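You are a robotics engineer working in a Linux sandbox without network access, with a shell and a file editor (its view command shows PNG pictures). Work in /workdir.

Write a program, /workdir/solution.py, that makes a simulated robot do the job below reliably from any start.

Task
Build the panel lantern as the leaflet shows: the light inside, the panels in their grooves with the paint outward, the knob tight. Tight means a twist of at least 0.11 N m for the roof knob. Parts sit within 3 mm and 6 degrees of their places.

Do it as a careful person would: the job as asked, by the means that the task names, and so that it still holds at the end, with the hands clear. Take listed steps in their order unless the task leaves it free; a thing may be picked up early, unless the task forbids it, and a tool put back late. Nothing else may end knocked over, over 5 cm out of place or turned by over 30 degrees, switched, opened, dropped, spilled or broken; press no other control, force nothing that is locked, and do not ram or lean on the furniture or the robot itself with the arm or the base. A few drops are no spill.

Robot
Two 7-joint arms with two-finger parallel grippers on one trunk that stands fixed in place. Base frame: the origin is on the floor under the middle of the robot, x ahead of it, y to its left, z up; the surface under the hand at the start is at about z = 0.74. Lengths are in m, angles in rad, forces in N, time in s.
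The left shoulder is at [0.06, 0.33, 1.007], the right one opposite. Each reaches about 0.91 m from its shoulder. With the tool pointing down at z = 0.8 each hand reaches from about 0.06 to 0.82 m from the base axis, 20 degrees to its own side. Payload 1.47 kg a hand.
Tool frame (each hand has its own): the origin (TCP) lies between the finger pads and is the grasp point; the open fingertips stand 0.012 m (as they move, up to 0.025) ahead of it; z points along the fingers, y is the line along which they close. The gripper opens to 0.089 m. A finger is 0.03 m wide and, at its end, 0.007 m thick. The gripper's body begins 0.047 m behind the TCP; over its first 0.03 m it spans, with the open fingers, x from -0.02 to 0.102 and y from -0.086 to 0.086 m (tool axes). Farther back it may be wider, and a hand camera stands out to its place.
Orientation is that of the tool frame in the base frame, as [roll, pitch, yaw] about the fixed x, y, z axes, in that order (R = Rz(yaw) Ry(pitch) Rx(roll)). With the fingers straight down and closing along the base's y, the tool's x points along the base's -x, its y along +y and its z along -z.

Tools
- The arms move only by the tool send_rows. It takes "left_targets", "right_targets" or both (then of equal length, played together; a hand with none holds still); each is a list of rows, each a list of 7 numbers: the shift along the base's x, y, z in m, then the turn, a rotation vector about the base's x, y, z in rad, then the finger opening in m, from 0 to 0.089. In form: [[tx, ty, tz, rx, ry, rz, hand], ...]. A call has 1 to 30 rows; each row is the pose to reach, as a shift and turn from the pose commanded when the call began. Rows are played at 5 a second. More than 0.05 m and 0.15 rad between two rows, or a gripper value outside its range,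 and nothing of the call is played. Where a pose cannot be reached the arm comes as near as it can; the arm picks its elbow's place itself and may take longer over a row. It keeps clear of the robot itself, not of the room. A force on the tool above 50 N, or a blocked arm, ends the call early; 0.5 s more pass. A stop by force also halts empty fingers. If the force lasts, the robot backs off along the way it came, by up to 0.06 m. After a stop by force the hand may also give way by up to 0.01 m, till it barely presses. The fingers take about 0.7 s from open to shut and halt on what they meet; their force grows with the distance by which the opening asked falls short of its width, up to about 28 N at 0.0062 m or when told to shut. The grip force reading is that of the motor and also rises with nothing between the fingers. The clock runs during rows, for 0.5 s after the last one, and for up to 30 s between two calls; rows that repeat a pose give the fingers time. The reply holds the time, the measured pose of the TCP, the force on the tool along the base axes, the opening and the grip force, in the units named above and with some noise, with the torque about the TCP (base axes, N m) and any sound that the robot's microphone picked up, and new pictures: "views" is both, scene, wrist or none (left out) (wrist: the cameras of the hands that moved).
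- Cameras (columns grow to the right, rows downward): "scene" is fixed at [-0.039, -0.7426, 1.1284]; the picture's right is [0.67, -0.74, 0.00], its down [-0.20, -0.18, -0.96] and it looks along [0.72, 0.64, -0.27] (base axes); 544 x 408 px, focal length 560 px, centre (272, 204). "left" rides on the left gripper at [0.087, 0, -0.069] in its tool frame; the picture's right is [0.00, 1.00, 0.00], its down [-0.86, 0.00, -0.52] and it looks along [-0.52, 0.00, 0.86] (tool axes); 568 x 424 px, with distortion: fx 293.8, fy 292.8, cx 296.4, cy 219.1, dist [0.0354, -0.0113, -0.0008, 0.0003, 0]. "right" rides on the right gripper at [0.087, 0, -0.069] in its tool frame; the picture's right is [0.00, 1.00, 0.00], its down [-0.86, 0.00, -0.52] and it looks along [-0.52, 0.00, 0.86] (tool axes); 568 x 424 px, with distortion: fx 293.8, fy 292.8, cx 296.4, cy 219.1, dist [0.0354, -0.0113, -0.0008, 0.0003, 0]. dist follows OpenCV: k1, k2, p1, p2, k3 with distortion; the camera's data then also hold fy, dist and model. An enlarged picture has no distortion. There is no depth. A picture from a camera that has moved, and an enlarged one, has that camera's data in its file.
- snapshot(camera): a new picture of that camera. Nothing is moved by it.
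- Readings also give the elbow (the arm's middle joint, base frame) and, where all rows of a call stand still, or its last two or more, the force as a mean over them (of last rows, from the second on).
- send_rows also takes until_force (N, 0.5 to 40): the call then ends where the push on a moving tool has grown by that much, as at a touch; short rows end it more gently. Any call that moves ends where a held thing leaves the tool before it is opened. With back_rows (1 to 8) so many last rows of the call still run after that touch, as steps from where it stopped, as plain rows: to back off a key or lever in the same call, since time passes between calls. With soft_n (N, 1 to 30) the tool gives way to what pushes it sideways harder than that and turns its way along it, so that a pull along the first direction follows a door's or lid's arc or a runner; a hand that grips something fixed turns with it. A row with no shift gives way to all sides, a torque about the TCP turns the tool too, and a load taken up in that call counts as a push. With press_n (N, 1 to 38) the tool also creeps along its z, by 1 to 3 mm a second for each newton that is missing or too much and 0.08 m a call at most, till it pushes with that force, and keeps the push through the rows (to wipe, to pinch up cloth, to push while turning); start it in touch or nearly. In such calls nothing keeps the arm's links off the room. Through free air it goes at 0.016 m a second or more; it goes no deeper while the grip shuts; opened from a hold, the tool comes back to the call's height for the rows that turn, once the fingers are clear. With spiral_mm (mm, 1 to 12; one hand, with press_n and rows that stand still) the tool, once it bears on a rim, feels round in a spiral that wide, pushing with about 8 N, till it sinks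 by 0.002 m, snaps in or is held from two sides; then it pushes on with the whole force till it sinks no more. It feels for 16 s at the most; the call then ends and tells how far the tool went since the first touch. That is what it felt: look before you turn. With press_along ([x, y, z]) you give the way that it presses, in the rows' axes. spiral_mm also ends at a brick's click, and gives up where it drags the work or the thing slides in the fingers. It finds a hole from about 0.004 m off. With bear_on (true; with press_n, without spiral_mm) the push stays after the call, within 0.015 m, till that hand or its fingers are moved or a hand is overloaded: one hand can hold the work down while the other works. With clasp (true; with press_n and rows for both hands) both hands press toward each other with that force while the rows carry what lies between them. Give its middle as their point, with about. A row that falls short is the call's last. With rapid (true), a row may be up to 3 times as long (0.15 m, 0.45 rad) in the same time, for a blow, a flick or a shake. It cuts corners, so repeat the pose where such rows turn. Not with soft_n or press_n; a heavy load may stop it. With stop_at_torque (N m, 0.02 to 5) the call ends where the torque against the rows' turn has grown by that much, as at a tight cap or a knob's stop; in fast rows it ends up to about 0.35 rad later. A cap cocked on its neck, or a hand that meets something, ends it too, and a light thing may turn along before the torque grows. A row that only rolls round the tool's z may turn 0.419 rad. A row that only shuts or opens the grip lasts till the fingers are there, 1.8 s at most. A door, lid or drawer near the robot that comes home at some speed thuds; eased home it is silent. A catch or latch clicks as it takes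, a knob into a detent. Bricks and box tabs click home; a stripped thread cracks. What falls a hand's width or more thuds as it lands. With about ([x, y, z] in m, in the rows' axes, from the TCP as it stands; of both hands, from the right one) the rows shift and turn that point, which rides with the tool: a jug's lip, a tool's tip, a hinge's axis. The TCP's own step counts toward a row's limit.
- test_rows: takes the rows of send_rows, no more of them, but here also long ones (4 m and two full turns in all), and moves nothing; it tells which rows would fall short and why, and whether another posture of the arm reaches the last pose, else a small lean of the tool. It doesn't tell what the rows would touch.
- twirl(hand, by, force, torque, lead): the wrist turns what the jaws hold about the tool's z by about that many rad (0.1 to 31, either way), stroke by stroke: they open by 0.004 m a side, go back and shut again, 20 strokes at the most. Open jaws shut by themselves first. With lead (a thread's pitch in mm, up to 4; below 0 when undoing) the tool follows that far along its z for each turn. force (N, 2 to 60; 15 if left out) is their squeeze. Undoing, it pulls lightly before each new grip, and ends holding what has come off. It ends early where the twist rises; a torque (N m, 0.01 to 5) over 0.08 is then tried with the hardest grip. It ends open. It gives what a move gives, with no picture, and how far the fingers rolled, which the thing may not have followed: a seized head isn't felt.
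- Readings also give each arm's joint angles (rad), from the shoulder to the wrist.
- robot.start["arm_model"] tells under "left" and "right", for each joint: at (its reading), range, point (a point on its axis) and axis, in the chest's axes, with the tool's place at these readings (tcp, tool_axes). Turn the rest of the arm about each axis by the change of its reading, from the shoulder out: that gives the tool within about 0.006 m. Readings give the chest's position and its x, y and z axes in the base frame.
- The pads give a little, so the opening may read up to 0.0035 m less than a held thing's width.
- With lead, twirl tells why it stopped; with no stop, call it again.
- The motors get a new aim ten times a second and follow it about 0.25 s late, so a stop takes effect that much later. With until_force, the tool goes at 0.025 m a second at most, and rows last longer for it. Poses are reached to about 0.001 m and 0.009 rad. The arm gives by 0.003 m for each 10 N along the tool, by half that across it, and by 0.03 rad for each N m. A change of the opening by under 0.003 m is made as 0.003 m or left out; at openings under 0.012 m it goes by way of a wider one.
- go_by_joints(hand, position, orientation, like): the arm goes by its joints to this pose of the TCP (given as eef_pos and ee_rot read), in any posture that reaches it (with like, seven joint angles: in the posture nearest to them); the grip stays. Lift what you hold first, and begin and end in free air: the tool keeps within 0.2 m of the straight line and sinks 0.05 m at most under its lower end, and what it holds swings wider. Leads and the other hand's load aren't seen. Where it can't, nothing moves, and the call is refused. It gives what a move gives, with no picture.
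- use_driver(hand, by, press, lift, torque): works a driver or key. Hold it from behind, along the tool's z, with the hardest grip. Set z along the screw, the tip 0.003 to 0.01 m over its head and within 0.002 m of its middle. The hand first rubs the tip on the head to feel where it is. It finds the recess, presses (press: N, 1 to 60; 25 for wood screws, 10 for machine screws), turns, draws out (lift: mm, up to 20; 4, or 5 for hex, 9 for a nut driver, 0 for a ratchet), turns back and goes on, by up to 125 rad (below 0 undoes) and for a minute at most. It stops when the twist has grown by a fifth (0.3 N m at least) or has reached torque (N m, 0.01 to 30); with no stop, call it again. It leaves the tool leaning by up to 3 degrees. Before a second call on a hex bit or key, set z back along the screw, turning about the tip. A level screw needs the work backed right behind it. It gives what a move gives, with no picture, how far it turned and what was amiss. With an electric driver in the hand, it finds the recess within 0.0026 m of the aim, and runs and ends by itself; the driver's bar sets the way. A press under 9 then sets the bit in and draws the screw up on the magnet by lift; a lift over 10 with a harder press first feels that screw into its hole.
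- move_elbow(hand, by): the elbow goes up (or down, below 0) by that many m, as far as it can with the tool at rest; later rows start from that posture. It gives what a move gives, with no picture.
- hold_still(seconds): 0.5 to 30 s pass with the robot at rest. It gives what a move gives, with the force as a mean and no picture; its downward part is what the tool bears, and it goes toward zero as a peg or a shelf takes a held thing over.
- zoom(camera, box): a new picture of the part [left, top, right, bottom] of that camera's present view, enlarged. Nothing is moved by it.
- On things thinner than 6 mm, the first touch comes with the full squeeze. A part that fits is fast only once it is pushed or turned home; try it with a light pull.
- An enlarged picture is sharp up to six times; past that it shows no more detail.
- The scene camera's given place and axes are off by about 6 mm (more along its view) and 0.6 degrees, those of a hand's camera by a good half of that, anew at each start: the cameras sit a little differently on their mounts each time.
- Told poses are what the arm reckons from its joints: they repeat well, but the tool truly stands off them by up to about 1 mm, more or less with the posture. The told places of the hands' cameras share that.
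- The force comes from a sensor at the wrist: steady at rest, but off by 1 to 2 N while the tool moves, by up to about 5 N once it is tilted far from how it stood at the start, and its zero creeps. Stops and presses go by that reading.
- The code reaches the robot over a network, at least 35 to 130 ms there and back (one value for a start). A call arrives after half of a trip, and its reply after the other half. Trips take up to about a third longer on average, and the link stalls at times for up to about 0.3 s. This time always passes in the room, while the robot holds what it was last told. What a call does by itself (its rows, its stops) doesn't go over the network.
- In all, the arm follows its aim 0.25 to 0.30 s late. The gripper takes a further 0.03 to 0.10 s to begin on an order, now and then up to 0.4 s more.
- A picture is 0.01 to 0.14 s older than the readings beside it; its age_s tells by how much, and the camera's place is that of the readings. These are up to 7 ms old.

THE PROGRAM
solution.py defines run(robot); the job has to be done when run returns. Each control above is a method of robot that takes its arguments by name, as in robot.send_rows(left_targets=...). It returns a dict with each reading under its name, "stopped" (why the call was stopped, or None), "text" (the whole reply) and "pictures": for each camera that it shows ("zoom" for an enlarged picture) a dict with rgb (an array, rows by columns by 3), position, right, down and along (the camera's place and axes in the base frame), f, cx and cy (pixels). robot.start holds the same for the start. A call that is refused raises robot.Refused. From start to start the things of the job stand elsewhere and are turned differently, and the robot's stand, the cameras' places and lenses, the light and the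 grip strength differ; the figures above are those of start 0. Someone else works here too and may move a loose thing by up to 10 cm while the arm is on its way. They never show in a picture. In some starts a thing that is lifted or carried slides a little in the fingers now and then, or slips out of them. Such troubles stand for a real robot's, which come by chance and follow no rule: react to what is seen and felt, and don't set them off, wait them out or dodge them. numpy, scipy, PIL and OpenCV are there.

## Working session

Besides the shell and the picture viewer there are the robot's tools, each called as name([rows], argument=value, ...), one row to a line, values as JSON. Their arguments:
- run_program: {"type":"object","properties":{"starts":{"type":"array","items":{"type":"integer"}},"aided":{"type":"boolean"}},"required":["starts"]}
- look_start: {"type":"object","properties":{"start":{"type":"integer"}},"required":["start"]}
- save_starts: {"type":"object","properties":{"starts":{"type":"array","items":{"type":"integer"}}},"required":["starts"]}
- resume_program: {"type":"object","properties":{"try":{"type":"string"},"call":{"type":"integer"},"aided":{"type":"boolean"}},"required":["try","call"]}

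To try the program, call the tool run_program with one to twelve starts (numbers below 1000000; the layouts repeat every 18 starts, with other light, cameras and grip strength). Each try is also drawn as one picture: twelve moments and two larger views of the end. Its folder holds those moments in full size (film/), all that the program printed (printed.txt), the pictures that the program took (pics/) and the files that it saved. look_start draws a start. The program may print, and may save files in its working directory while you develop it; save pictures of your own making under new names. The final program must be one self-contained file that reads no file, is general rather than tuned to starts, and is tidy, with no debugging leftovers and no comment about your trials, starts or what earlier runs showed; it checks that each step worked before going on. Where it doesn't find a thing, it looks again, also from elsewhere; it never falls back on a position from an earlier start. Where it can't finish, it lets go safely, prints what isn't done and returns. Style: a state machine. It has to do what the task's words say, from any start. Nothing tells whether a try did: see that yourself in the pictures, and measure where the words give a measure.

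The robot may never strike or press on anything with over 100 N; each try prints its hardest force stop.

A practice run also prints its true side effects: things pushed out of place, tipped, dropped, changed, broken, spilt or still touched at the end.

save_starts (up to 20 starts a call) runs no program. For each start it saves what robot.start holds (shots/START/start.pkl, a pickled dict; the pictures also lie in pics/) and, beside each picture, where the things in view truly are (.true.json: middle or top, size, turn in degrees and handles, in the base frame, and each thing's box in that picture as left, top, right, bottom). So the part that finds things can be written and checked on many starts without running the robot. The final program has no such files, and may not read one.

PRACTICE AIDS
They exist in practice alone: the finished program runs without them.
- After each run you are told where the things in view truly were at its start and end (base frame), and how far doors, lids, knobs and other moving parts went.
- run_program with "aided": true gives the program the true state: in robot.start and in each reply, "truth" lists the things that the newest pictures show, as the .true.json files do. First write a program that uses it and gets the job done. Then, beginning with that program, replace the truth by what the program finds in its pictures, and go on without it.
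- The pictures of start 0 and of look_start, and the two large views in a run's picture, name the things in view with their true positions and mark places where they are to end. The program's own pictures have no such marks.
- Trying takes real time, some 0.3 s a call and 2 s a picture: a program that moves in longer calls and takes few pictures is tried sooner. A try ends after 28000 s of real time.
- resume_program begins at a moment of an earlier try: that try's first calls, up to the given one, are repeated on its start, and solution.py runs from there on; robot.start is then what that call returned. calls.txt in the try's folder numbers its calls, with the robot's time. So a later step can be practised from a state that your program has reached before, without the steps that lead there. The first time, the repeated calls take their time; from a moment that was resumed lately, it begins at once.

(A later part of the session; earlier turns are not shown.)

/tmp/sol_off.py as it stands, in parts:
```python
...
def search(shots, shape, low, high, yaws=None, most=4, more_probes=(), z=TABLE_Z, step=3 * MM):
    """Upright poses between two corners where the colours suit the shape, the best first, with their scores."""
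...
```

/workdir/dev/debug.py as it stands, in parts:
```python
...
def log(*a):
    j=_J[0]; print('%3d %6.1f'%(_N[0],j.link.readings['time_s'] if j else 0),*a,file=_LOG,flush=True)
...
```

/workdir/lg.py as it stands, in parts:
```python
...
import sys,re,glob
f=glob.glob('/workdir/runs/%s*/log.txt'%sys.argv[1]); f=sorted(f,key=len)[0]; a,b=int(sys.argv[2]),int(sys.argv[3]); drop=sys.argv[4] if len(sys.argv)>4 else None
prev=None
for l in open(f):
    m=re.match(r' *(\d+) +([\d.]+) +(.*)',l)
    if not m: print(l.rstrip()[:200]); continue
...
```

run_program(starts=[6,7,8,9,10,11,12,13,14,15,16,17], aided=true)

```text
start 6: the program ran to its end; ended at 1775 s after 852 calls; force stops 0; side effects: none; picture: runs/028_start6/film.png
truly, at the start (base frame, m): lantern base middle [0.605, -0.035, 0.751], turned -99.0 degrees; battery tea light middle [0.466, 0.024, 0.758], turned -72.0 degrees; grooved post middle [0.699, -0.201, 0.806], turned -109.0 degrees; grooved post middle [0.679, -0.258, 0.806], turned 71.0 degrees; grooved post middle [0.755, -0.22, 0.806], turned -19.0 degrees; grooved post middle [0.736, -0.277, 0.806], turned 161.0 degrees; poured panel middle [0.527, 0.148, 0.792], turned -72.0 degrees; poured panel middle [0.572, 0.163, 0.792], turned -72.0 degrees; poured panel middle [0.613, 0.176, 0.792], turned -72.0 degrees; poured panel middle [0.657, 0.191, 0.792], turned -72.0 degrees; lantern roof middle [0.546, -0.288, 0.76], turned 62.0 degrees; roof knob middle [0.721, -0.083, 0.754], turned -58.0 degrees; slotted block middle [0.592, 0.169, 0.751], turned -72.0 degrees
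truly, at the end (base frame, m): lantern base middle [0.59, -0.017, 0.751], turned -108.0 degrees; battery tea light middle [0.589, -0.016, 0.774], turned -90.0 degrees; grooved post middle [0.562, 0.037, 0.806], turned -109.0 degrees; grooved post middle [0.644, 0.011, 0.806], turned 161.0 degrees; grooved post middle [0.617, -0.071, 0.806], turned 71.0 degrees; grooved post middle [0.535, -0.044, 0.806], turned -19.0 degrees; poured panel middle [0.603, 0.024, 0.806], turned 162.0 degrees; poured panel middle [0.549, -0.004, 0.806], turned -107.0 degrees; poured panel middle [0.577, -0.058, 0.806], turned -17.0 degrees; poured panel middle [0.631, -0.03, 0.806], turned 73.0 degrees; lantern roof middle [0.59, -0.017, 0.872], turned 73.0 degrees; roof knob middle [0.59, -0.017, 0.895], turned 9.0 degrees
ALIGN: the right hand did not arrive: stopped in row 3 (right hand): the held thing left the tool; the commanded pose is now the measured one
ALIGN: forced drop
ALIGN: forced drop
ALIGN: the left hand did not arrive: stopped in row 2 (left hand): the held thing left the tool; the commanded pose is now the measured one
ALIGN: forced drop
PICK: the knob is not where it was
ALIGN: forced drop
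PICK: the right hand did not arrive: stopped in row 4 (right hand): the held thing left the tool; the commanded pose is now the measured one
The lantern is built.

start 7: the program ran to its end; ended at 1226 s after 652 calls; force stops 0; side effects: none; picture: runs/028_start7/film.png
truly, at the start (base frame, m): lantern base middle [0.681, -0.02, 0.751], turned 11.0 degrees; battery tea light middle [0.507, 0.06, 0.758], turned 95.0 degrees; grooved post middle [0.673, -0.191, 0.806], turned -90.0 degrees; grooved post middle [0.673, -0.251, 0.806], turned 90.0 degrees; grooved post middle [0.733, -0.19, 0.806], turned 0.0 degrees; grooved post middle [0.733, -0.25, 0.806], turned -180.0 degrees; poured panel middle [0.549, 0.215, 0.792], turned -118.0 degrees; poured panel middle [0.591, 0.193, 0.792], turned -118.0 degrees; poured panel middle [0.629, 0.174, 0.792], turned -118.0 degrees; poured panel middle [0.671, 0.152, 0.792], turned -118.0 degrees; lantern roof middle [0.527, -0.326, 0.76], turned 132.0 degrees; roof knob middle [0.603, -0.155, 0.754], turned -156.0 degrees; post block middle [0.703, -0.22, 0.752], turned -90.0 degrees; slotted block middle [0.61, 0.183, 0.751], turned -118.0 degrees
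truly, at the end (base frame, m): lantern base middle [0.613, -0.007, 0.751], turned 22.0 degrees; battery tea light middle [0.613, -0.007, 0.774], turned 88.0 degrees; grooved post middle [0.557, 0.016, 0.806], turned -68.0 degrees; grooved post middle [0.637, 0.049, 0.806], turned -158.0 degrees; grooved post middle [0.669, -0.03, 0.806], turned 112.0 degrees; grooved post middle [0.59, -0.063, 0.806], turned 22.0 degrees; poured panel middle [0.597, 0.033, 0.806], turned -158.0 degrees; poured panel middle [0.574, -0.023, 0.806], turned -67.0 degrees; poured panel middle [0.518, 0.078, 0.742], turned 39.0 degrees; poured panel middle [0.671, 0.154, 0.792], turned -117.0 degrees; lantern roof middle [0.527, -0.326, 0.76], turned 132.0 degrees; roof knob middle [0.603, -0.155, 0.754], turned -156.0 degrees
ALIGN: forced drop
ALIGN: forced drop
ALIGN: the panel block is not where it was
ALIGN: the panel block is not where it was
ALIGN: the panel block is not where it was
CHOOSE: the panel is not where it was
ALIGN: the right hand did not arrive: out of reach
ALIGN: the right hand did not arrive: out of reach
ALIGN: send_rows was refused: row 1 steps farther than a row can; nothing moved
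ALIGN: send_rows was refused: row 1 steps farther than a row can; nothing moved
Not done: panel 3, panel 4, the roof, the knob.

start 8: the program ran to its end; ended at 2099 s after 1054 calls; force stops 0; side effects: none; picture: runs/028_start8/film.png
truly, at the start (base frame, m): lantern base middle [0.664, -0.064, 0.751], turned 115.0 degrees; battery tea light middle [0.5, -0.096, 0.758], turned -17.0 degrees; grooved post middle [0.675, -0.222, 0.806], turned -86.0 degrees; grooved post middle [0.679, -0.282, 0.806], turned 94.0 degrees; grooved post middle [0.735, -0.218, 0.806], turned 4.0 degrees; grooved post middle [0.739, -0.278, 0.806], turned -176.0 degrees; poured panel middle [0.572, 0.19, 0.792], turned -120.0 degrees; poured panel middle [0.613, 0.167, 0.792], turned -120.0 degrees; poured panel middle [0.65, 0.145, 0.792], turned -120.0 degrees; poured panel middle [0.691, 0.122, 0.792], turned -120.0 degrees; lantern roof middle [0.548, -0.361, 0.76], turned -119.0 degrees; roof knob middle [0.816, -0.411, 0.754], turned 58.0 degrees; post block middle [0.707, -0.25, 0.752], turned -86.0 degrees; slotted block middle [0.632, 0.156, 0.751], turned -120.0 degrees
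truly, at the end (base frame, m): lantern base middle [0.609, -0.009, 0.751], turned 114.0 degrees; battery tea light middle [0.609, -0.009, 0.774], turned -23.0 degrees; grooved post middle [0.552, 0.013, 0.806], turned -65.0 degrees; grooved post middle [0.631, 0.049, 0.806], turned -155.0 degrees; grooved post middle [0.667, -0.03, 0.806], turned 115.0 degrees; grooved post middle [0.588, -0.065, 0.806], turned 24.0 degrees; poured panel middle [0.592, 0.031, 0.806], turned -155.0 degrees; poured panel middle [0.57, -0.026, 0.806], turned -65.0 degrees; poured panel middle [0.628, -0.047, 0.806], turned 24.0 degrees; poured panel middle [0.705, 0.048, 0.755], turned 35.0 degrees; lantern roof middle [0.548, -0.361, 0.76], turned -119.0 degrees; roof knob middle [0.816, -0.411, 0.754], turned 58.0 degrees
ALIGN: forced drop
ALIGN: forced drop
ALIGN: the panel block is not where it was
ALIGN: the panel block is not where it was
ALIGN: the panel block is not where it was
ALIGN: the panel block is not where it was
ALIGN: the panel is not seen in the fingers
ALIGN: the panel block is not where it was
ALIGN: forced drop
GAUGE: the left hand did not arrive: out of reach
GAUGE: the left hand did not arrive: out of reach
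CHOOSE: the panel is not where it was
ALIGN: forced drop
Not done: panel 4, the roof, the knob.

start 9: the program ran to its end; ended at 1067 s after 482 calls; force stops 0; side effects: none; picture: runs/028_start9/film.png
truly, at the start (base frame, m): lantern base middle [0.629, -0.02, 0.751], turned -168.0 degrees; battery tea light middle [0.479, 0.265, 0.758], turned -89.0 degrees; grooved post middle [0.608, -0.225, 0.806], turned -79.0 degrees; grooved post middle [0.619, -0.284, 0.806], turned 101.0 degrees; grooved post middle [0.667, -0.214, 0.806], turned 11.0 degrees; grooved post middle [0.678, -0.273, 0.806], turned -169.0 degrees; poured panel middle [0.576, 0.14, 0.792], turned -67.0 degrees; poured panel middle [0.62, 0.158, 0.792], turned -67.0 degrees; poured panel middle [0.659, 0.175, 0.792], turned -67.0 degrees; poured panel middle [0.703, 0.193, 0.792], turned -67.0 degrees; lantern roof middle [0.489, -0.316, 0.76], turned 93.0 degrees; roof knob middle [0.663, -0.399, 0.754], turned -88.0 degrees; peg board middle [0.618, 0.715, 0.753], turned -90.0 degrees
truly, at the end (base frame, m): lantern base middle [0.608, -0.011, 0.751], turned -164.0 degrees; battery tea light middle [0.608, -0.01, 0.774], turned -109.0 degrees; grooved post middle [0.637, 0.042, 0.806], turned -162.0 degrees; grooved post middle [0.555, 0.018, 0.806], turned -74.0 degrees; grooved post middle [0.579, -0.065, 0.806], turned 16.0 degrees; grooved post middle [0.662, -0.04, 0.806], turned 106.0 degrees; poured panel middle [0.595, 0.03, 0.806], turned -164.0 degrees; poured panel middle [0.567, -0.024, 0.806], turned -74.0 degrees; poured panel middle [0.621, -0.053, 0.806], turned 16.0 degrees; poured panel middle [0.686, 0.078, 0.754], turned 104.0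 degrees; lantern roof middle [0.489, -0.316, 0.76], turned 93.0 degrees; roof knob middle [0.663, -0.399, 0.754], turned -88.0 degrees
PICK: the left hand did not arrive: stopped in row 4 (left hand): the held thing left the tool; the commanded pose is now the measured one
ALIGN: forced drop
ALIGN: forced drop
ALIGN: forced drop
NUDGE: there is no way to take the panel
NUDGE: there is no way to take the panel
NUDGE: there is no way to take the panel
NUDGE: there is no way to take the panel
NUDGE: there is no way to take the panel
NUDGE: there is no way to take the panel
NUDGE: there is no way to take the panel
NUDGE: there is no way to take the panel
NUDGE: there is no way to take the panel
Not done: panel 4, the roof, the knob.

start 10: the program ran to its end; ended at 2333 s after 1088 calls; force stops 1, the hardest at 50 N; side effects: lantern panel on the floor; picture: runs/028_start10/film.png
truly, at the start (base frame, m): lantern base middle [0.652, -0.023, 0.751], turned -109.0 degrees; battery tea light middle [0.478, 0.125, 0.758], turned -147.0 degrees; grooved post middle [0.66, -0.208, 0.806], turned -85.0 degrees; grooved post middle [0.665, -0.268, 0.806], turned 95.0 degrees; grooved post middle [0.72, -0.203, 0.806], turned 5.0 degrees; grooved post middle [0.725, -0.263, 0.806], turned -175.0 degrees; poured panel middle [0.595, 0.15, 0.792], turned -98.0 degrees; poured panel middle [0.642, 0.143, 0.792], turned -98.0 degrees; poured panel middle [0.685, 0.137, 0.792], turned -98.0 degrees; poured panel middle [0.731, 0.13, 0.792], turned -98.0 degrees; lantern roof middle [0.521, -0.246, 0.76], turned 16.0 degrees; roof knob middle [0.753, -0.35, 0.754], turned 25.0 degrees; slotted block middle [0.663, 0.14, 0.751], turned -98.0 degrees
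truly, at the end (base frame, m): lantern base middle [0.6, 0.001, 0.751], turned -112.0 degrees; battery tea light middle [0.6, 0.0, 0.774], turned -150.0 degrees; grooved post middle [0.576, 0.057, 0.806], turned -112.0 degrees; grooved post middle [0.656, 0.025, 0.806], turned 158.0 degrees; grooved post middle [0.624, -0.055, 0.806], turned 68.0 degrees; grooved post middle [0.544, -0.023, 0.806], turned -22.0 degrees; poured panel middle [0.616, 0.04, 0.806], turned 158.0 degrees; poured panel middle [0.56, 0.016, 0.806], turned -112.0 degrees; poured panel middle [0.477, 0.124, 0.742], turned -40.0 degrees; poured panel middle [0.101, -0.538, 0.035], turned 104.0 degrees; lantern roof middle [0.521, -0.246, 0.76], turned 16.0 degrees; roof knob middle [0.753, -0.35, 0.754], turned 25.0 degrees
ALIGN: forced drop
ALIGN: forced drop
ALIGN: forced drop
ALIGN: forced drop
INSERT: send_rows was refused: row 1 steps farther than a row can; nothing moved
INSERT: send_rows was refused: row 1 steps farther than a row can; nothing moved
PICK: the panel is not where it was
PICK: the panel is not where it was
PICK: the panel is not where it was
ALIGN: forced drop
A panel is not found.
Not done: panel 3, panel 4, the roof, the knob.

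start 11: the program ran to its end; ended at 1243 s after 608 calls; force stops 0; side effects: none; picture: runs/028_start11/film.png
truly, at the start (base frame, m): lantern base middle [0.55, 0.006, 0.751], turned -79.0 degrees; battery tea light middle [0.59, 0.259, 0.758], turned 178.0 degrees; grooved post middle [0.657, -0.17, 0.806], turned -88.0 degrees; grooved post middle [0.659, -0.23, 0.806], turned 92.0 degrees; grooved post middle [0.717, -0.168, 0.806], turned 2.0 degrees; grooved post middle [0.719, -0.228, 0.806], turned -178.0 degrees; poured panel middle [0.504, 0.166, 0.792], turned -94.0 degrees; poured panel middle [0.551, 0.163, 0.792], turned -94.0 degrees; poured panel middle [0.593, 0.16, 0.792], turned -94.0 degrees; poured panel middle [0.641, 0.157, 0.792], turned -94.0 degrees; lantern roof middle [0.571, -0.392, 0.76], turned 5.0 degrees; roof knob middle [0.658, -0.093, 0.754], turned 75.0 degrees; slotted block middle [0.572, 0.162, 0.751], turned -94.0 degrees
truly, at the end (base frame, m): lantern base middle [0.55, 0.006, 0.751], turned -79.0 degrees; battery tea light middle [0.549, 0.006, 0.774], turned 129.0 degrees; grooved post middle [0.584, 0.057, 0.806], turned -169.0 degrees; grooved post middle [0.659, -0.229, 0.806], turned 89.0 degrees; grooved post middle [0.516, -0.045, 0.806], turned 11.0 degrees; grooved post middle [0.499, 0.04, 0.806], turned -79.0 degrees; poured panel middle [0.504, 0.166, 0.792], turned -94.0 degrees; poured panel middle [0.551, 0.163, 0.792], turned -94.0 degrees; poured panel middle [0.593, 0.16, 0.792], turned -94.0 degrees; poured panel middle [0.641, 0.157, 0.792], turned -94.0 degrees; lantern roof middle [0.571, -0.392, 0.76], turned 5.0 degrees; roof knob middle [0.658, -0.093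, 0.754], turned 75.0 degrees
ALIGN: forced drop
ALIGN: forced drop
ALIGN: forced drop
NUDGE: there is no way to take the post
NUDGE: there is no way to take the post
NUDGE: there is no way to take the post
NUDGE: there is no way to take the post
NUDGE: there is no way to take the post
NUDGE: there is no way to take the post
NUDGE: there is no way to take the post
NUDGE: there is no way to take the post
NUDGE: there is no way to take the post
NUDGE: there is no way to take the post
Not done: post 4, panel 1, panel 2, panel 3, panel 4, the roof, the knob.

start 12: the program ran to its end; ended at 1865 s after 948 calls; force stops 2, the hardest at 50 N; side effects: none; picture: runs/028_start12/film.png
truly, at the start (base frame, m): lantern base middle [0.651, -0.071, 0.751], turned -82.0 degrees; battery tea light middle [0.524, 0.01, 0.758], turned -82.0 degrees; grooved post middle [0.721, -0.196, 0.806], turned -93.0 degrees; grooved post middle [0.718, -0.256, 0.806], turned 87.0 degrees; grooved post middle [0.781, -0.2, 0.806], turned -3.0 degrees; grooved post middle [0.778, -0.259, 0.806], turned 177.0 degrees; poured panel middle [0.613, 0.136, 0.792], turned -117.0 degrees; poured panel middle [0.655, 0.115, 0.792], turned -117.0 degrees; poured panel middle [0.693, 0.096, 0.792], turned -117.0 degrees; poured panel middle [0.735, 0.075, 0.792], turned -117.0 degrees; lantern roof middle [0.559, -0.419, 0.76], turned -123.0 degrees; roof knob middle [0.743, -0.412, 0.754], turned -36.0 degrees; slotted block middle [0.674, 0.106, 0.751], turned -117.0 degrees
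truly, at the end (base frame, m): lantern base middle [0.592, -0.037, 0.751], turned -67.0 degrees; battery tea light middle [0.591, -0.038, 0.774], turned -91.0 degrees; grooved post middle [0.535, -0.015, 0.806], turned -66.0 degrees; grooved post middle [0.614, 0.019, 0.806], turned -157.0 degrees; grooved post middle [0.648, -0.06, 0.806], turned 113.0 degrees; grooved post middle [0.569, -0.094, 0.806], turned 23.0 degrees; poured panel middle [0.574, 0.003, 0.806], turned -157.0 degrees; poured panel middle [0.616, 0.271, 0.742], turned -50.0 degrees; poured panel middle [0.693, 0.096, 0.792], turned -117.0 degrees; poured panel middle [0.733, 0.075, 0.792], turned -117.0 degrees; lantern roof middle [0.559, -0.419, 0.76], turned -123.0 degrees; roof knob middle [0.743, -0.412, 0.754], turned -36.0 degrees
ALIGN: forced drop
ALIGN: forced drop
PICK: the post is not where it was
CHOOSE: the post is not where it was
ALIGN: forced drop
ALIGN: the panel is not seen in the fingers
ALIGN: the panel is not seen in the fingers
CHOOSE: the panel is not where it was
ALIGN: the panel block is not where it was
ALIGN: the panel block is not where it was
PICK: the panel is not where it was
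PICK: the panel is not where it was
PICK: the panel is not where it was
ALIGN: the panel block is not where it was
Not done: panel 2, panel 3, panel 4, the roof, the knob.

start 13: the program ran to its end; ended at 1797 s after 935 calls; force stops 0; side effects: none; picture: runs/028_start13/film.png
truly, at the start (base frame, m): lantern base middle [0.567, -0.204, 0.751], turned -20.0 degrees; battery tea light middle [0.611, 0.225, 0.758], turned 18.0 degrees; grooved post middle [0.699, -0.232, 0.806], turned -81.0 degrees; grooved post middle [0.709, -0.292, 0.806], turned 99.0 degrees; grooved post middle [0.758, -0.223, 0.806], turned 9.0 degrees; grooved post middle [0.768, -0.282, 0.806], turned -171.0 degrees; poured panel middle [0.607, 0.113, 0.792], turned -122.0 degrees; poured panel middle [0.646, 0.087, 0.792], turned -122.0 degrees; poured panel middle [0.683, 0.064, 0.792], turned -122.0 degrees; poured panel middle [0.723, 0.039, 0.792], turned -122.0 degrees; lantern roof middle [0.613, -0.47, 0.76], turned 7.0 degrees; roof knob middle [0.619, -0.33, 0.754], turned -112.0 degrees; slotted block middle [0.665, 0.076, 0.751], turned -122.0 degrees; post block middle [0.734, -0.257, 0.752], turned -81.0 degrees
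truly, at the end (base frame, m): lantern base middle [0.555, -0.07, 0.751], turned -20.0 degrees; battery tea light middle [0.555, -0.069, 0.774], turned -16.0 degrees; grooved post middle [0.61, -0.043, 0.806], turned 160.0 degrees; grooved post middle [0.529, -0.015, 0.806], turned -110.0 degrees; grooved post middle [0.5, -0.096, 0.806], turned -20.0 degrees; grooved post middle [0.582, -0.124, 0.806], turned 70.0 degrees; poured panel middle [0.514, -0.056, 0.806], turned -109.0 degrees; poured panel middle [0.569, -0.029, 0.806], turned 161.0 degrees; poured panel middle [0.541, -0.11, 0.806], turned -19.0 degrees; lantern roof middle [0.555, -0.069, 0.872], turned -18.0 degrees; roof knob middle [0.555, -0.069, 0.895], turned -88.0 degrees
ALIGN: forced drop
ALIGN: forced drop
ALIGN: forced drop
ALIGN: forced drop
ALIGN: forced drop
ALIGN: forced drop
The lantern is built.

start 14: the program ran to its end; ended at 1642 s after 829 calls; force stops 0; side effects: none; picture: runs/028_start14/film.png
truly, at the start (base frame, m): lantern base middle [0.508, -0.018, 0.751], turned 83.0 degrees; battery tea light middle [0.69, -0.009, 0.758], turned 163.0 degrees; grooved post middle [0.627, -0.076, 0.806], turned -98.0 degrees; grooved post middle [0.619, -0.135, 0.806], turned 82.0 degrees; grooved post middle [0.686, -0.084, 0.806], turned -8.0 degrees; grooved post middle [0.678, -0.143, 0.806], turned 172.0 degrees; poured panel middle [0.518, 0.204, 0.792], turned -106.0 degrees; poured panel middle [0.563, 0.191, 0.792], turned -106.0 degrees; poured panel middle [0.604, 0.18, 0.792], turned -106.0 degrees; poured panel middle [0.65, 0.167, 0.792], turned -106.0 degrees; lantern roof middle [0.496, -0.192, 0.76], turned -89.0 degrees; roof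 knob middle [0.759, -0.339, 0.754], turned 71.0 degrees; slotted block middle [0.584, 0.186, 0.751], turned -106.0 degrees; post block middle [0.652, -0.11, 0.752], turned -98.0 degrees
truly, at the end (base frame, m): lantern base middle [0.505, -0.021, 0.751], turned 86.0 degrees; battery tea light middle [0.505, -0.022, 0.774], turned 160.0 degrees; grooved post middle [0.466, 0.029, 0.807], turned -94.0 degrees; grooved post middle [0.551, 0.022, 0.806], turned 176.0 degrees; grooved post middle [0.546, -0.067, 0.806], turned 86.0 degrees; grooved post middle [0.459, -0.065, 0.807], turned -4.0 degrees; poured panel middle [0.505, 0.109, 0.742], turned 97.0 degrees; poured panel middle [0.509, 0.025, 0.806], turned 175.0 degrees; poured panel middle [0.464, -0.02, 0.818], turned -97.0 degrees; poured panel middle [0.518, 0.213, 0.792], turned -107.0 degrees; lantern roof middle [0.496, -0.192, 0.76], turned -89.0 degrees; roof knob middle [0.759, -0.339, 0.754], turned 71.0 degrees
ALIGN: forced drop
CHECK: the panel is not seen in its place
PICK: the panel is not where it was
CHOOSE: the panel block is not where it was
CHOOSE: the panel block is not where it was
PICK: the left hand met something on its way down
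CHOOSE: the panel is not where it was
ALIGN: the panel block is not where it was
ALIGN: the panel block is not where it was
PICK: the panel is not where it was
PICK: the panel is not where it was
Not done: panel 2, panel 3, panel 4, the roof, the knob.

start 15: the program ran to its end; ended at 2091 s after 1072 calls; force stops 0; side effects: none; picture: runs/028_start15/film.png
truly, at the start (base frame, m): lantern base middle [0.584, -0.095, 0.751], turned -10.0 degrees; battery tea light middle [0.622, 0.224, 0.758], turned 94.0 degrees; grooved post middle [0.659, -0.229, 0.806], turned -87.0 degrees; grooved post middle [0.662, -0.288, 0.806], turned 93.0 degrees; grooved post middle [0.719, -0.225, 0.806], turned 3.0 degrees; grooved post middle [0.722, -0.285, 0.806], turned -177.0 degrees; poured panel middle [0.5, 0.067, 0.792], turned -87.0 degrees; poured panel middle [0.547, 0.07, 0.792], turned -87.0 degrees; poured panel middle [0.59, 0.073, 0.792], turned -87.0 degrees; poured panel middle [0.637, 0.075, 0.792], turned -87.0 degrees; lantern roof middle [0.53, -0.348, 0.76], turned -139.0 degrees; roof knob middle [0.708, -0.352, 0.754], turned -92.0 degrees; slotted block middle [0.569, 0.071, 0.751], turned -87.0 degrees
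truly, at the end (base frame, m): lantern base middle [0.553, -0.072, 0.751], turned -9.0 degrees; battery tea light middle [0.552, -0.072, 0.774], turned 63.0 degrees; grooved post middle [0.517, -0.022, 0.806], turned -99.0 degrees; grooved post middle [0.602, -0.036, 0.806], turned 171.0 degrees; grooved post middle [0.589, -0.121, 0.806], turned 81.0 degrees; grooved post middle [0.504, -0.108, 0.806], turned -9.0 degrees; poured panel middle [0.559, -0.029, 0.806], turned 170.0 degrees; poured panel middle [0.51, -0.064, 0.806], turned -99.0 degrees; poured panel middle [0.546, -0.114, 0.806], turned -9.0 degrees; poured panel middle [0.595, -0.078, 0.806], turned 81.0 degrees; lantern roof middle [0.53, -0.352, 0.76], turned -138.0 degrees; roof knob middle [0.708, -0.352, 0.754], turned -92.0 degrees
ALIGN: forced drop
ALIGN: forced drop
CHOOSE: the post is not where it was
ALIGN: forced drop
ALIGN: the panel block is not where it was
ALIGN: the panel block is not where it was
ALIGN: the panel is not seen in the fingers
ALIGN: the left hand did not arrive: stopped in row 5 (left hand): the held thing left the tool; the commanded pose is now the measured one
ALIGN: forced drop
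ALIGN: the panel is not seen in the fingers
ALIGN: forced drop
Not done: the roof, the knob.

start 16: the program ran to its end; ended at 611 s after 359 calls; force stops 0; side effects: none; picture: runs/028_start16/film.png
truly, at the start (base frame, m): lantern base middle [0.538, 0.01, 0.751], turned -92.0 degrees; battery tea light middle [0.497, 0.18, 0.758], turned 86.0 degrees; grooved post middle [0.595, -0.169, 0.806], turned -91.0 degrees; grooved post middle [0.594, -0.229, 0.806], turned 89.0 degrees; grooved post middle [0.655, -0.17, 0.806], turned -1.0 degrees; grooved post middle [0.654, -0.23, 0.806], turned 179.0 degrees; poured panel middle [0.586, 0.154, 0.792], turned -87.0 degrees; poured panel middle [0.633, 0.157, 0.792], turned -87.0 degrees; poured panel middle [0.676, 0.159, 0.792], turned -87.0 degrees; poured panel middle [0.723, 0.162, 0.792], turned -87.0 degrees; lantern roof middle [0.69, -0.438, 0.76], turned -140.0 degrees; roof knob middle [0.527, -0.343, 0.754], turned -169.0 degrees; post block middle [0.624, -0.199, 0.752], turned -91.0 degrees; slotted block middle [0.655, 0.158, 0.751], turned -87.0 degrees
truly, at the end (base frame, m): lantern base middle [0.538, 0.01, 0.751], turned -92.0 degrees; battery tea light middle [0.537, 0.01, 0.774], turned 72.0 degrees; grooved post middle [0.565, -0.032, 0.772], turned -152.0 degrees; grooved post middle [0.582, 0.052, 0.806], turned 179.0 degrees; grooved post middle [0.655, -0.17, 0.806], turned -1.0 degrees; grooved post middle [0.654, -0.23, 0.806], turned 179.0 degrees; poured panel middle [0.586, 0.154, 0.792], turned -87.0 degrees; poured panel middle [0.633, 0.157, 0.792], turned -87.0 degrees; poured panel middle [0.676, 0.159, 0.792], turned -87.0 degrees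; poured panel middle [0.723, 0.162, 0.792], turned -87.0 degrees; lantern roof middle [0.69, -0.438, 0.76], turned -140.0 degrees; roof knob middle [0.527, -0.343, 0.754], turned -169.0 degrees
ALIGN: forced drop
ALIGN: forced drop
HUNT: the right hand did not arrive: out of reach
HUNT: the right hand did not arrive: out of reach
HUNT: the right hand did not arrive: out of reach
HUNT: the right hand did not arrive: out of reach
HUNT: the right hand did not arrive: out of reach
HUNT: the right hand did not arrive: out of reach
HUNT: the right hand did not arrive: out of reach
HUNT: the right hand did not arrive: out of reach
HUNT: the right hand did not arrive: out of reach
Not done: post 2, post 3, post 4, panel 1, panel 2, panel 3, panel 4, the roof, the knob.

start 17: the program ran to its end; ended at 1612 s after 777 calls; force stops 0; side effects: none; picture: runs/028_start17/film.png
truly, at the start (base frame, m): lantern base middle [0.64, -0.065, 0.751], turned 141.0 degrees; battery tea light middle [0.492, 0.015, 0.758], turned 73.0 degrees; grooved post middle [0.664, -0.227, 0.806], turned -116.0 degrees; grooved post middle [0.638, -0.281, 0.806], turned 64.0 degrees; grooved post middle [0.718, -0.253, 0.806], turned -26.0 degrees; grooved post middle [0.692, -0.307, 0.806], turned 154.0 degrees; poured panel middle [0.573, 0.098, 0.792], turned -72.0 degrees; poured panel middle [0.618, 0.112, 0.792], turned -72.0 degrees; poured panel middle [0.658, 0.125, 0.792], turned -72.0 degrees; poured panel middle [0.703, 0.14, 0.792], turned -72.0 degrees; lantern roof middle [0.502, -0.364, 0.76], turned 43.0 degrees; roof knob middle [0.695, -0.388, 0.754], turned 4.0 degrees; slotted block middle [0.638, 0.119, 0.751], turned -72.0 degrees
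truly, at the end (base frame, m): lantern base middle [0.562, -0.058, 0.751], turned 118.0 degrees; battery tea light middle [0.561, -0.058, 0.774], turned 41.0 degrees; grooved post middle [0.579, 0.001, 0.806], turned -152.0 degrees; grooved post middle [0.62, -0.075, 0.806], turned 118.0 degrees; grooved post middle [0.545, -0.116, 0.806], turned 28.0 degrees; grooved post middle [0.503, -0.041, 0.806], turned -62.0 degrees; poured panel middle [0.599, -0.037, 0.806], turned 119.0 degrees; poured panel middle [0.541, -0.02, 0.806], turned -151.0 degrees; poured panel middle [0.524, -0.079, 0.806], turned -61.0 degrees; poured panel middle [0.583, -0.095, 0.806], turned 29.0 degrees; lantern roof middle [0.562, -0.058, 0.872], turned 120.0 degrees; roof knob middle [0.562, -0.058, 0.895], turned -55.0 degrees
ALIGN: forced drop
ALIGN: forced drop
ALIGN: forced drop
ALIGN: forced drop
The lantern is built.
```

```bash
cd /workdir; grep -h TORQ runs/028_start{6,13,17}/log.txt | cut -c1-200; cat > ev.py <<'E'
"""ev.py RUN [FROM TO]  event summary"""
import sys,re,glob
f=min(glob.glob('/workdir/runs/%s*/log.txt'%sys.argv[1]),key=len); a,b=(int(sys.argv[2]),int(sys.argv[3])) if len(sys.argv)>2 else (0,9999)
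out=[]
for l in open(f):
    m=re.match(r' *(\d+) +([\d.]+) +(.*)',l)
    if not m or not a<=int(m[1])<=b: continue
    t=m[3].strip()
    if t.startswith('LOCATE'):
        t=re.sub(r'LOCATE \w+ merit (\S+) cloud \d+',r'L \1',t)
        if out and out[-1][1].startswith('L '): t2=out.pop()[1]; t='L '+'/'.join(t2.split()[1:2]+[t[2:]])
    elif t.startswith('PLAN'):
        if re.search('lean [0-3] to (base|roof)',t): t='>'+t.split()[1]
        else: t=t[5:]
    elif t.startswith('TROUBLE'): t='!'+re.sub(r'did not arrive: stopped in row.*(left the tool).*',r'\1',t[8:])[:45]
    elif t.startswith(('NUDGE','DRAG','CAPPED')): t=t.split()[0]
    elif t.startswith('RESULT') and 'RELEASE' not in t and 'SCREW' not in t: t='x'+t.split()[-1]
    else: continue
    out.append((m[1],t))
print('; '.join((n+' ' if t[0]!='x' else '')+t for n,t in out))
E
python3 ev.py 028_start7; echo; python3 ev.py 028_start8
```

```text
823 1739.0 TORQ yaws [('lantern roof', 80.0), ('roof knob', -1.0)]
832 1750.5 TORQ [0.02, 0.16, 0.19, 0.21, 0.19, 0.2, 0.2, 0.19]
833 1750.5 TORQ yaws [('lantern roof', 68.0), ('roof knob', -12.0)]
849 1769.8 TORQ [-0.01, -0.02, -0.03, -0.08, -0.18, -0.18, -0.19, -0.21, -0.2, -0.2, -0.17, -0.15, -0.15, -0.14, -0.14, -0.11]
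850 1769.8 TORQ yaws [('lantern roof', 74.0), ('roof knob', 11.0)]
906 1761.1 TORQ yaws [('lantern roof', -12.0), ('roof knob', -99.0)]
915 1772.2 TORQ [0.04, 0.21, 0.19, 0.19, 0.22, 0.2, 0.21, 0.17]
916 1772.2 TORQ yaws [('lantern roof', -23.0), ('roof knob', -109.0)]
932 1791.5 TORQ [0.02, 0.0, -0.03, -0.03, -0.17, -0.18, -0.18, -0.17, -0.17, -0.16, -0.16, -0.15, -0.13, -0.12, -0.12, -0.11]
933 1791.5 TORQ yaws [('lantern roof', -17.0), ('roof knob', -86.0)]
748 1576.4 TORQ yaws [('lantern roof', 126.0), ('roof knob', -65.0)]
757 1587.8 TORQ [0.06, 0.06, 0.25, 0.22, 0.25, 0.23, 0.22, 0.25]
758 1587.8 TORQ yaws [('lantern roof', 115.0), ('roof knob', -77.0)]
774 1607.0 TORQ [0.04, 0.01, 0.0, -0.04, -0.13, -0.15, -0.16, -0.16, -0.15, -0.14, -0.13, -0.13, -0.12, -0.1, -0.07, -0.07]
775 1607.0 TORQ yaws [('lantern roof', 121.0), ('roof knob', -54.0)]
45 DRAG; 57 >light; 77 >post; x13.2; 130 >post; x12.7; 177 >post; 223 >post; x12.9; 264 >panel; 283 >panel; 327 L 0.43/0.62/0.67 mid 574 -23 806 lean 0 T -0.4 0.4 0.1 y0 t0; 331 >panel; 375 L 0.68/0.70/0.65 mid 593 139 764 lean 90 T -0.1 -0.3 0.1 y-1 t90; 375 panel lean 90 to table lean 90 w 75 ov 26; 415 L 0.74/0.71 mid 500 101 742 lean 90 T -0.6 -0.4 -0.1 y-0 t90; 415 panel lean 90 to panel block w 75 ov 26; 462 !the panel block is not where it was; 467 !the panel block is not where it was; 511 L 0.48/0.66/0.64 mid 483 281 742 lean 90 T 0.0 -0.9 0.0 y-1 t90; 511 panel lean 90 to panel block w 75 ov 26; 541 !the panel block is not where it was; 595 !the panel is not where it was; 620 L 0.72/0.75 mid 509 238 756 lean 108 T 0.7 -0.8 0.3 y180 t109; 620 panel lean 108 to panel block w 75 ov 12; 633 !the right hand did not arrive: out of reach; 637 !the right hand did not arrive: out of reach; 639 !send_rows was refused: row 1 steps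 farther th; 641 !send_rows was refused: row 1 steps farther th

28 DRAG; 39 >light; 65 >post; 88 >post; x12.6; x13.1; x13.0; 156 >post; 230 L 0.12/0.16/0.44/0.24/0.20/0.65 mid 740 -279 805 lean 1 T -1.2 1.0 0.5 y0 t0; 232 >post; 271 >post; 299 >panel; 318 >panel; 362 L 0.64/0.55/0.62 mid 550 -132 741 lean 90 T -0.8 2.0 1.1 y0 t90; 362 panel lean 90 to panel block w 75 ov 10; 382 !the panel block is not where it was; 387 !the panel block is not where it was; 432 L 0.63/0.68/0.67 mid 720 255 742 lean 90 T -0.2 0.5 -0.1 y1 t90; 432 panel lean 90 to panel block w 75 ov 26; 451 !the panel block is not where it was; 456 !the panel block is not where it was; 497 L 0.63/0.68/0.70 mid 721 255 742 lean 90 T -0.5 0.2 0.1 y1 t90; 497 panel lean 90 to panel block w 75 ov 26; 516 !the panel is not seen in the fingers; 521 !the panel block is not where it was; 570 L 0.58/0.64/0.68 mid 662 262 742 lean 90 T -0.4 -0.2 -0.1 y1 t90; 570 panel lean 90 to panel block w 75 ov 8; 609 >panel; 644 >panel; 688 L 0.30/0.30/0.68 mid 650 147 792 lean 2 T -0.7 0.0 -0.0 y-180 t2; 690 >panel; x85.7; x86.0; x-7.0; x-6.8; 795 !the left hand did not arrive: out of reach; x-6.8; 849 !the left hand did not arrive: out of reach; 891 !the panel is not where it was; 926 L 0.27/0.33/0.69 mid 572 191 799 lean 13 T -0.0 -0.2 -0.5 y-0 t12; 926 panel lean 13 to panel block w 75 ov 30; 949 >panel; 979 panel lean 6 to base w 4 ov 28; 1023 L 0.72/0.68/0.64 mid 711 42 754 lean 105 T -0.5 0.5 0.1 y1 t106; 1023 NUDGE; 1053 L 0.74/0.73 mid 705 48 756 lean 107 T -0.2 0.2 -1.0 y-180 t107; 1053 CAPPED
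```

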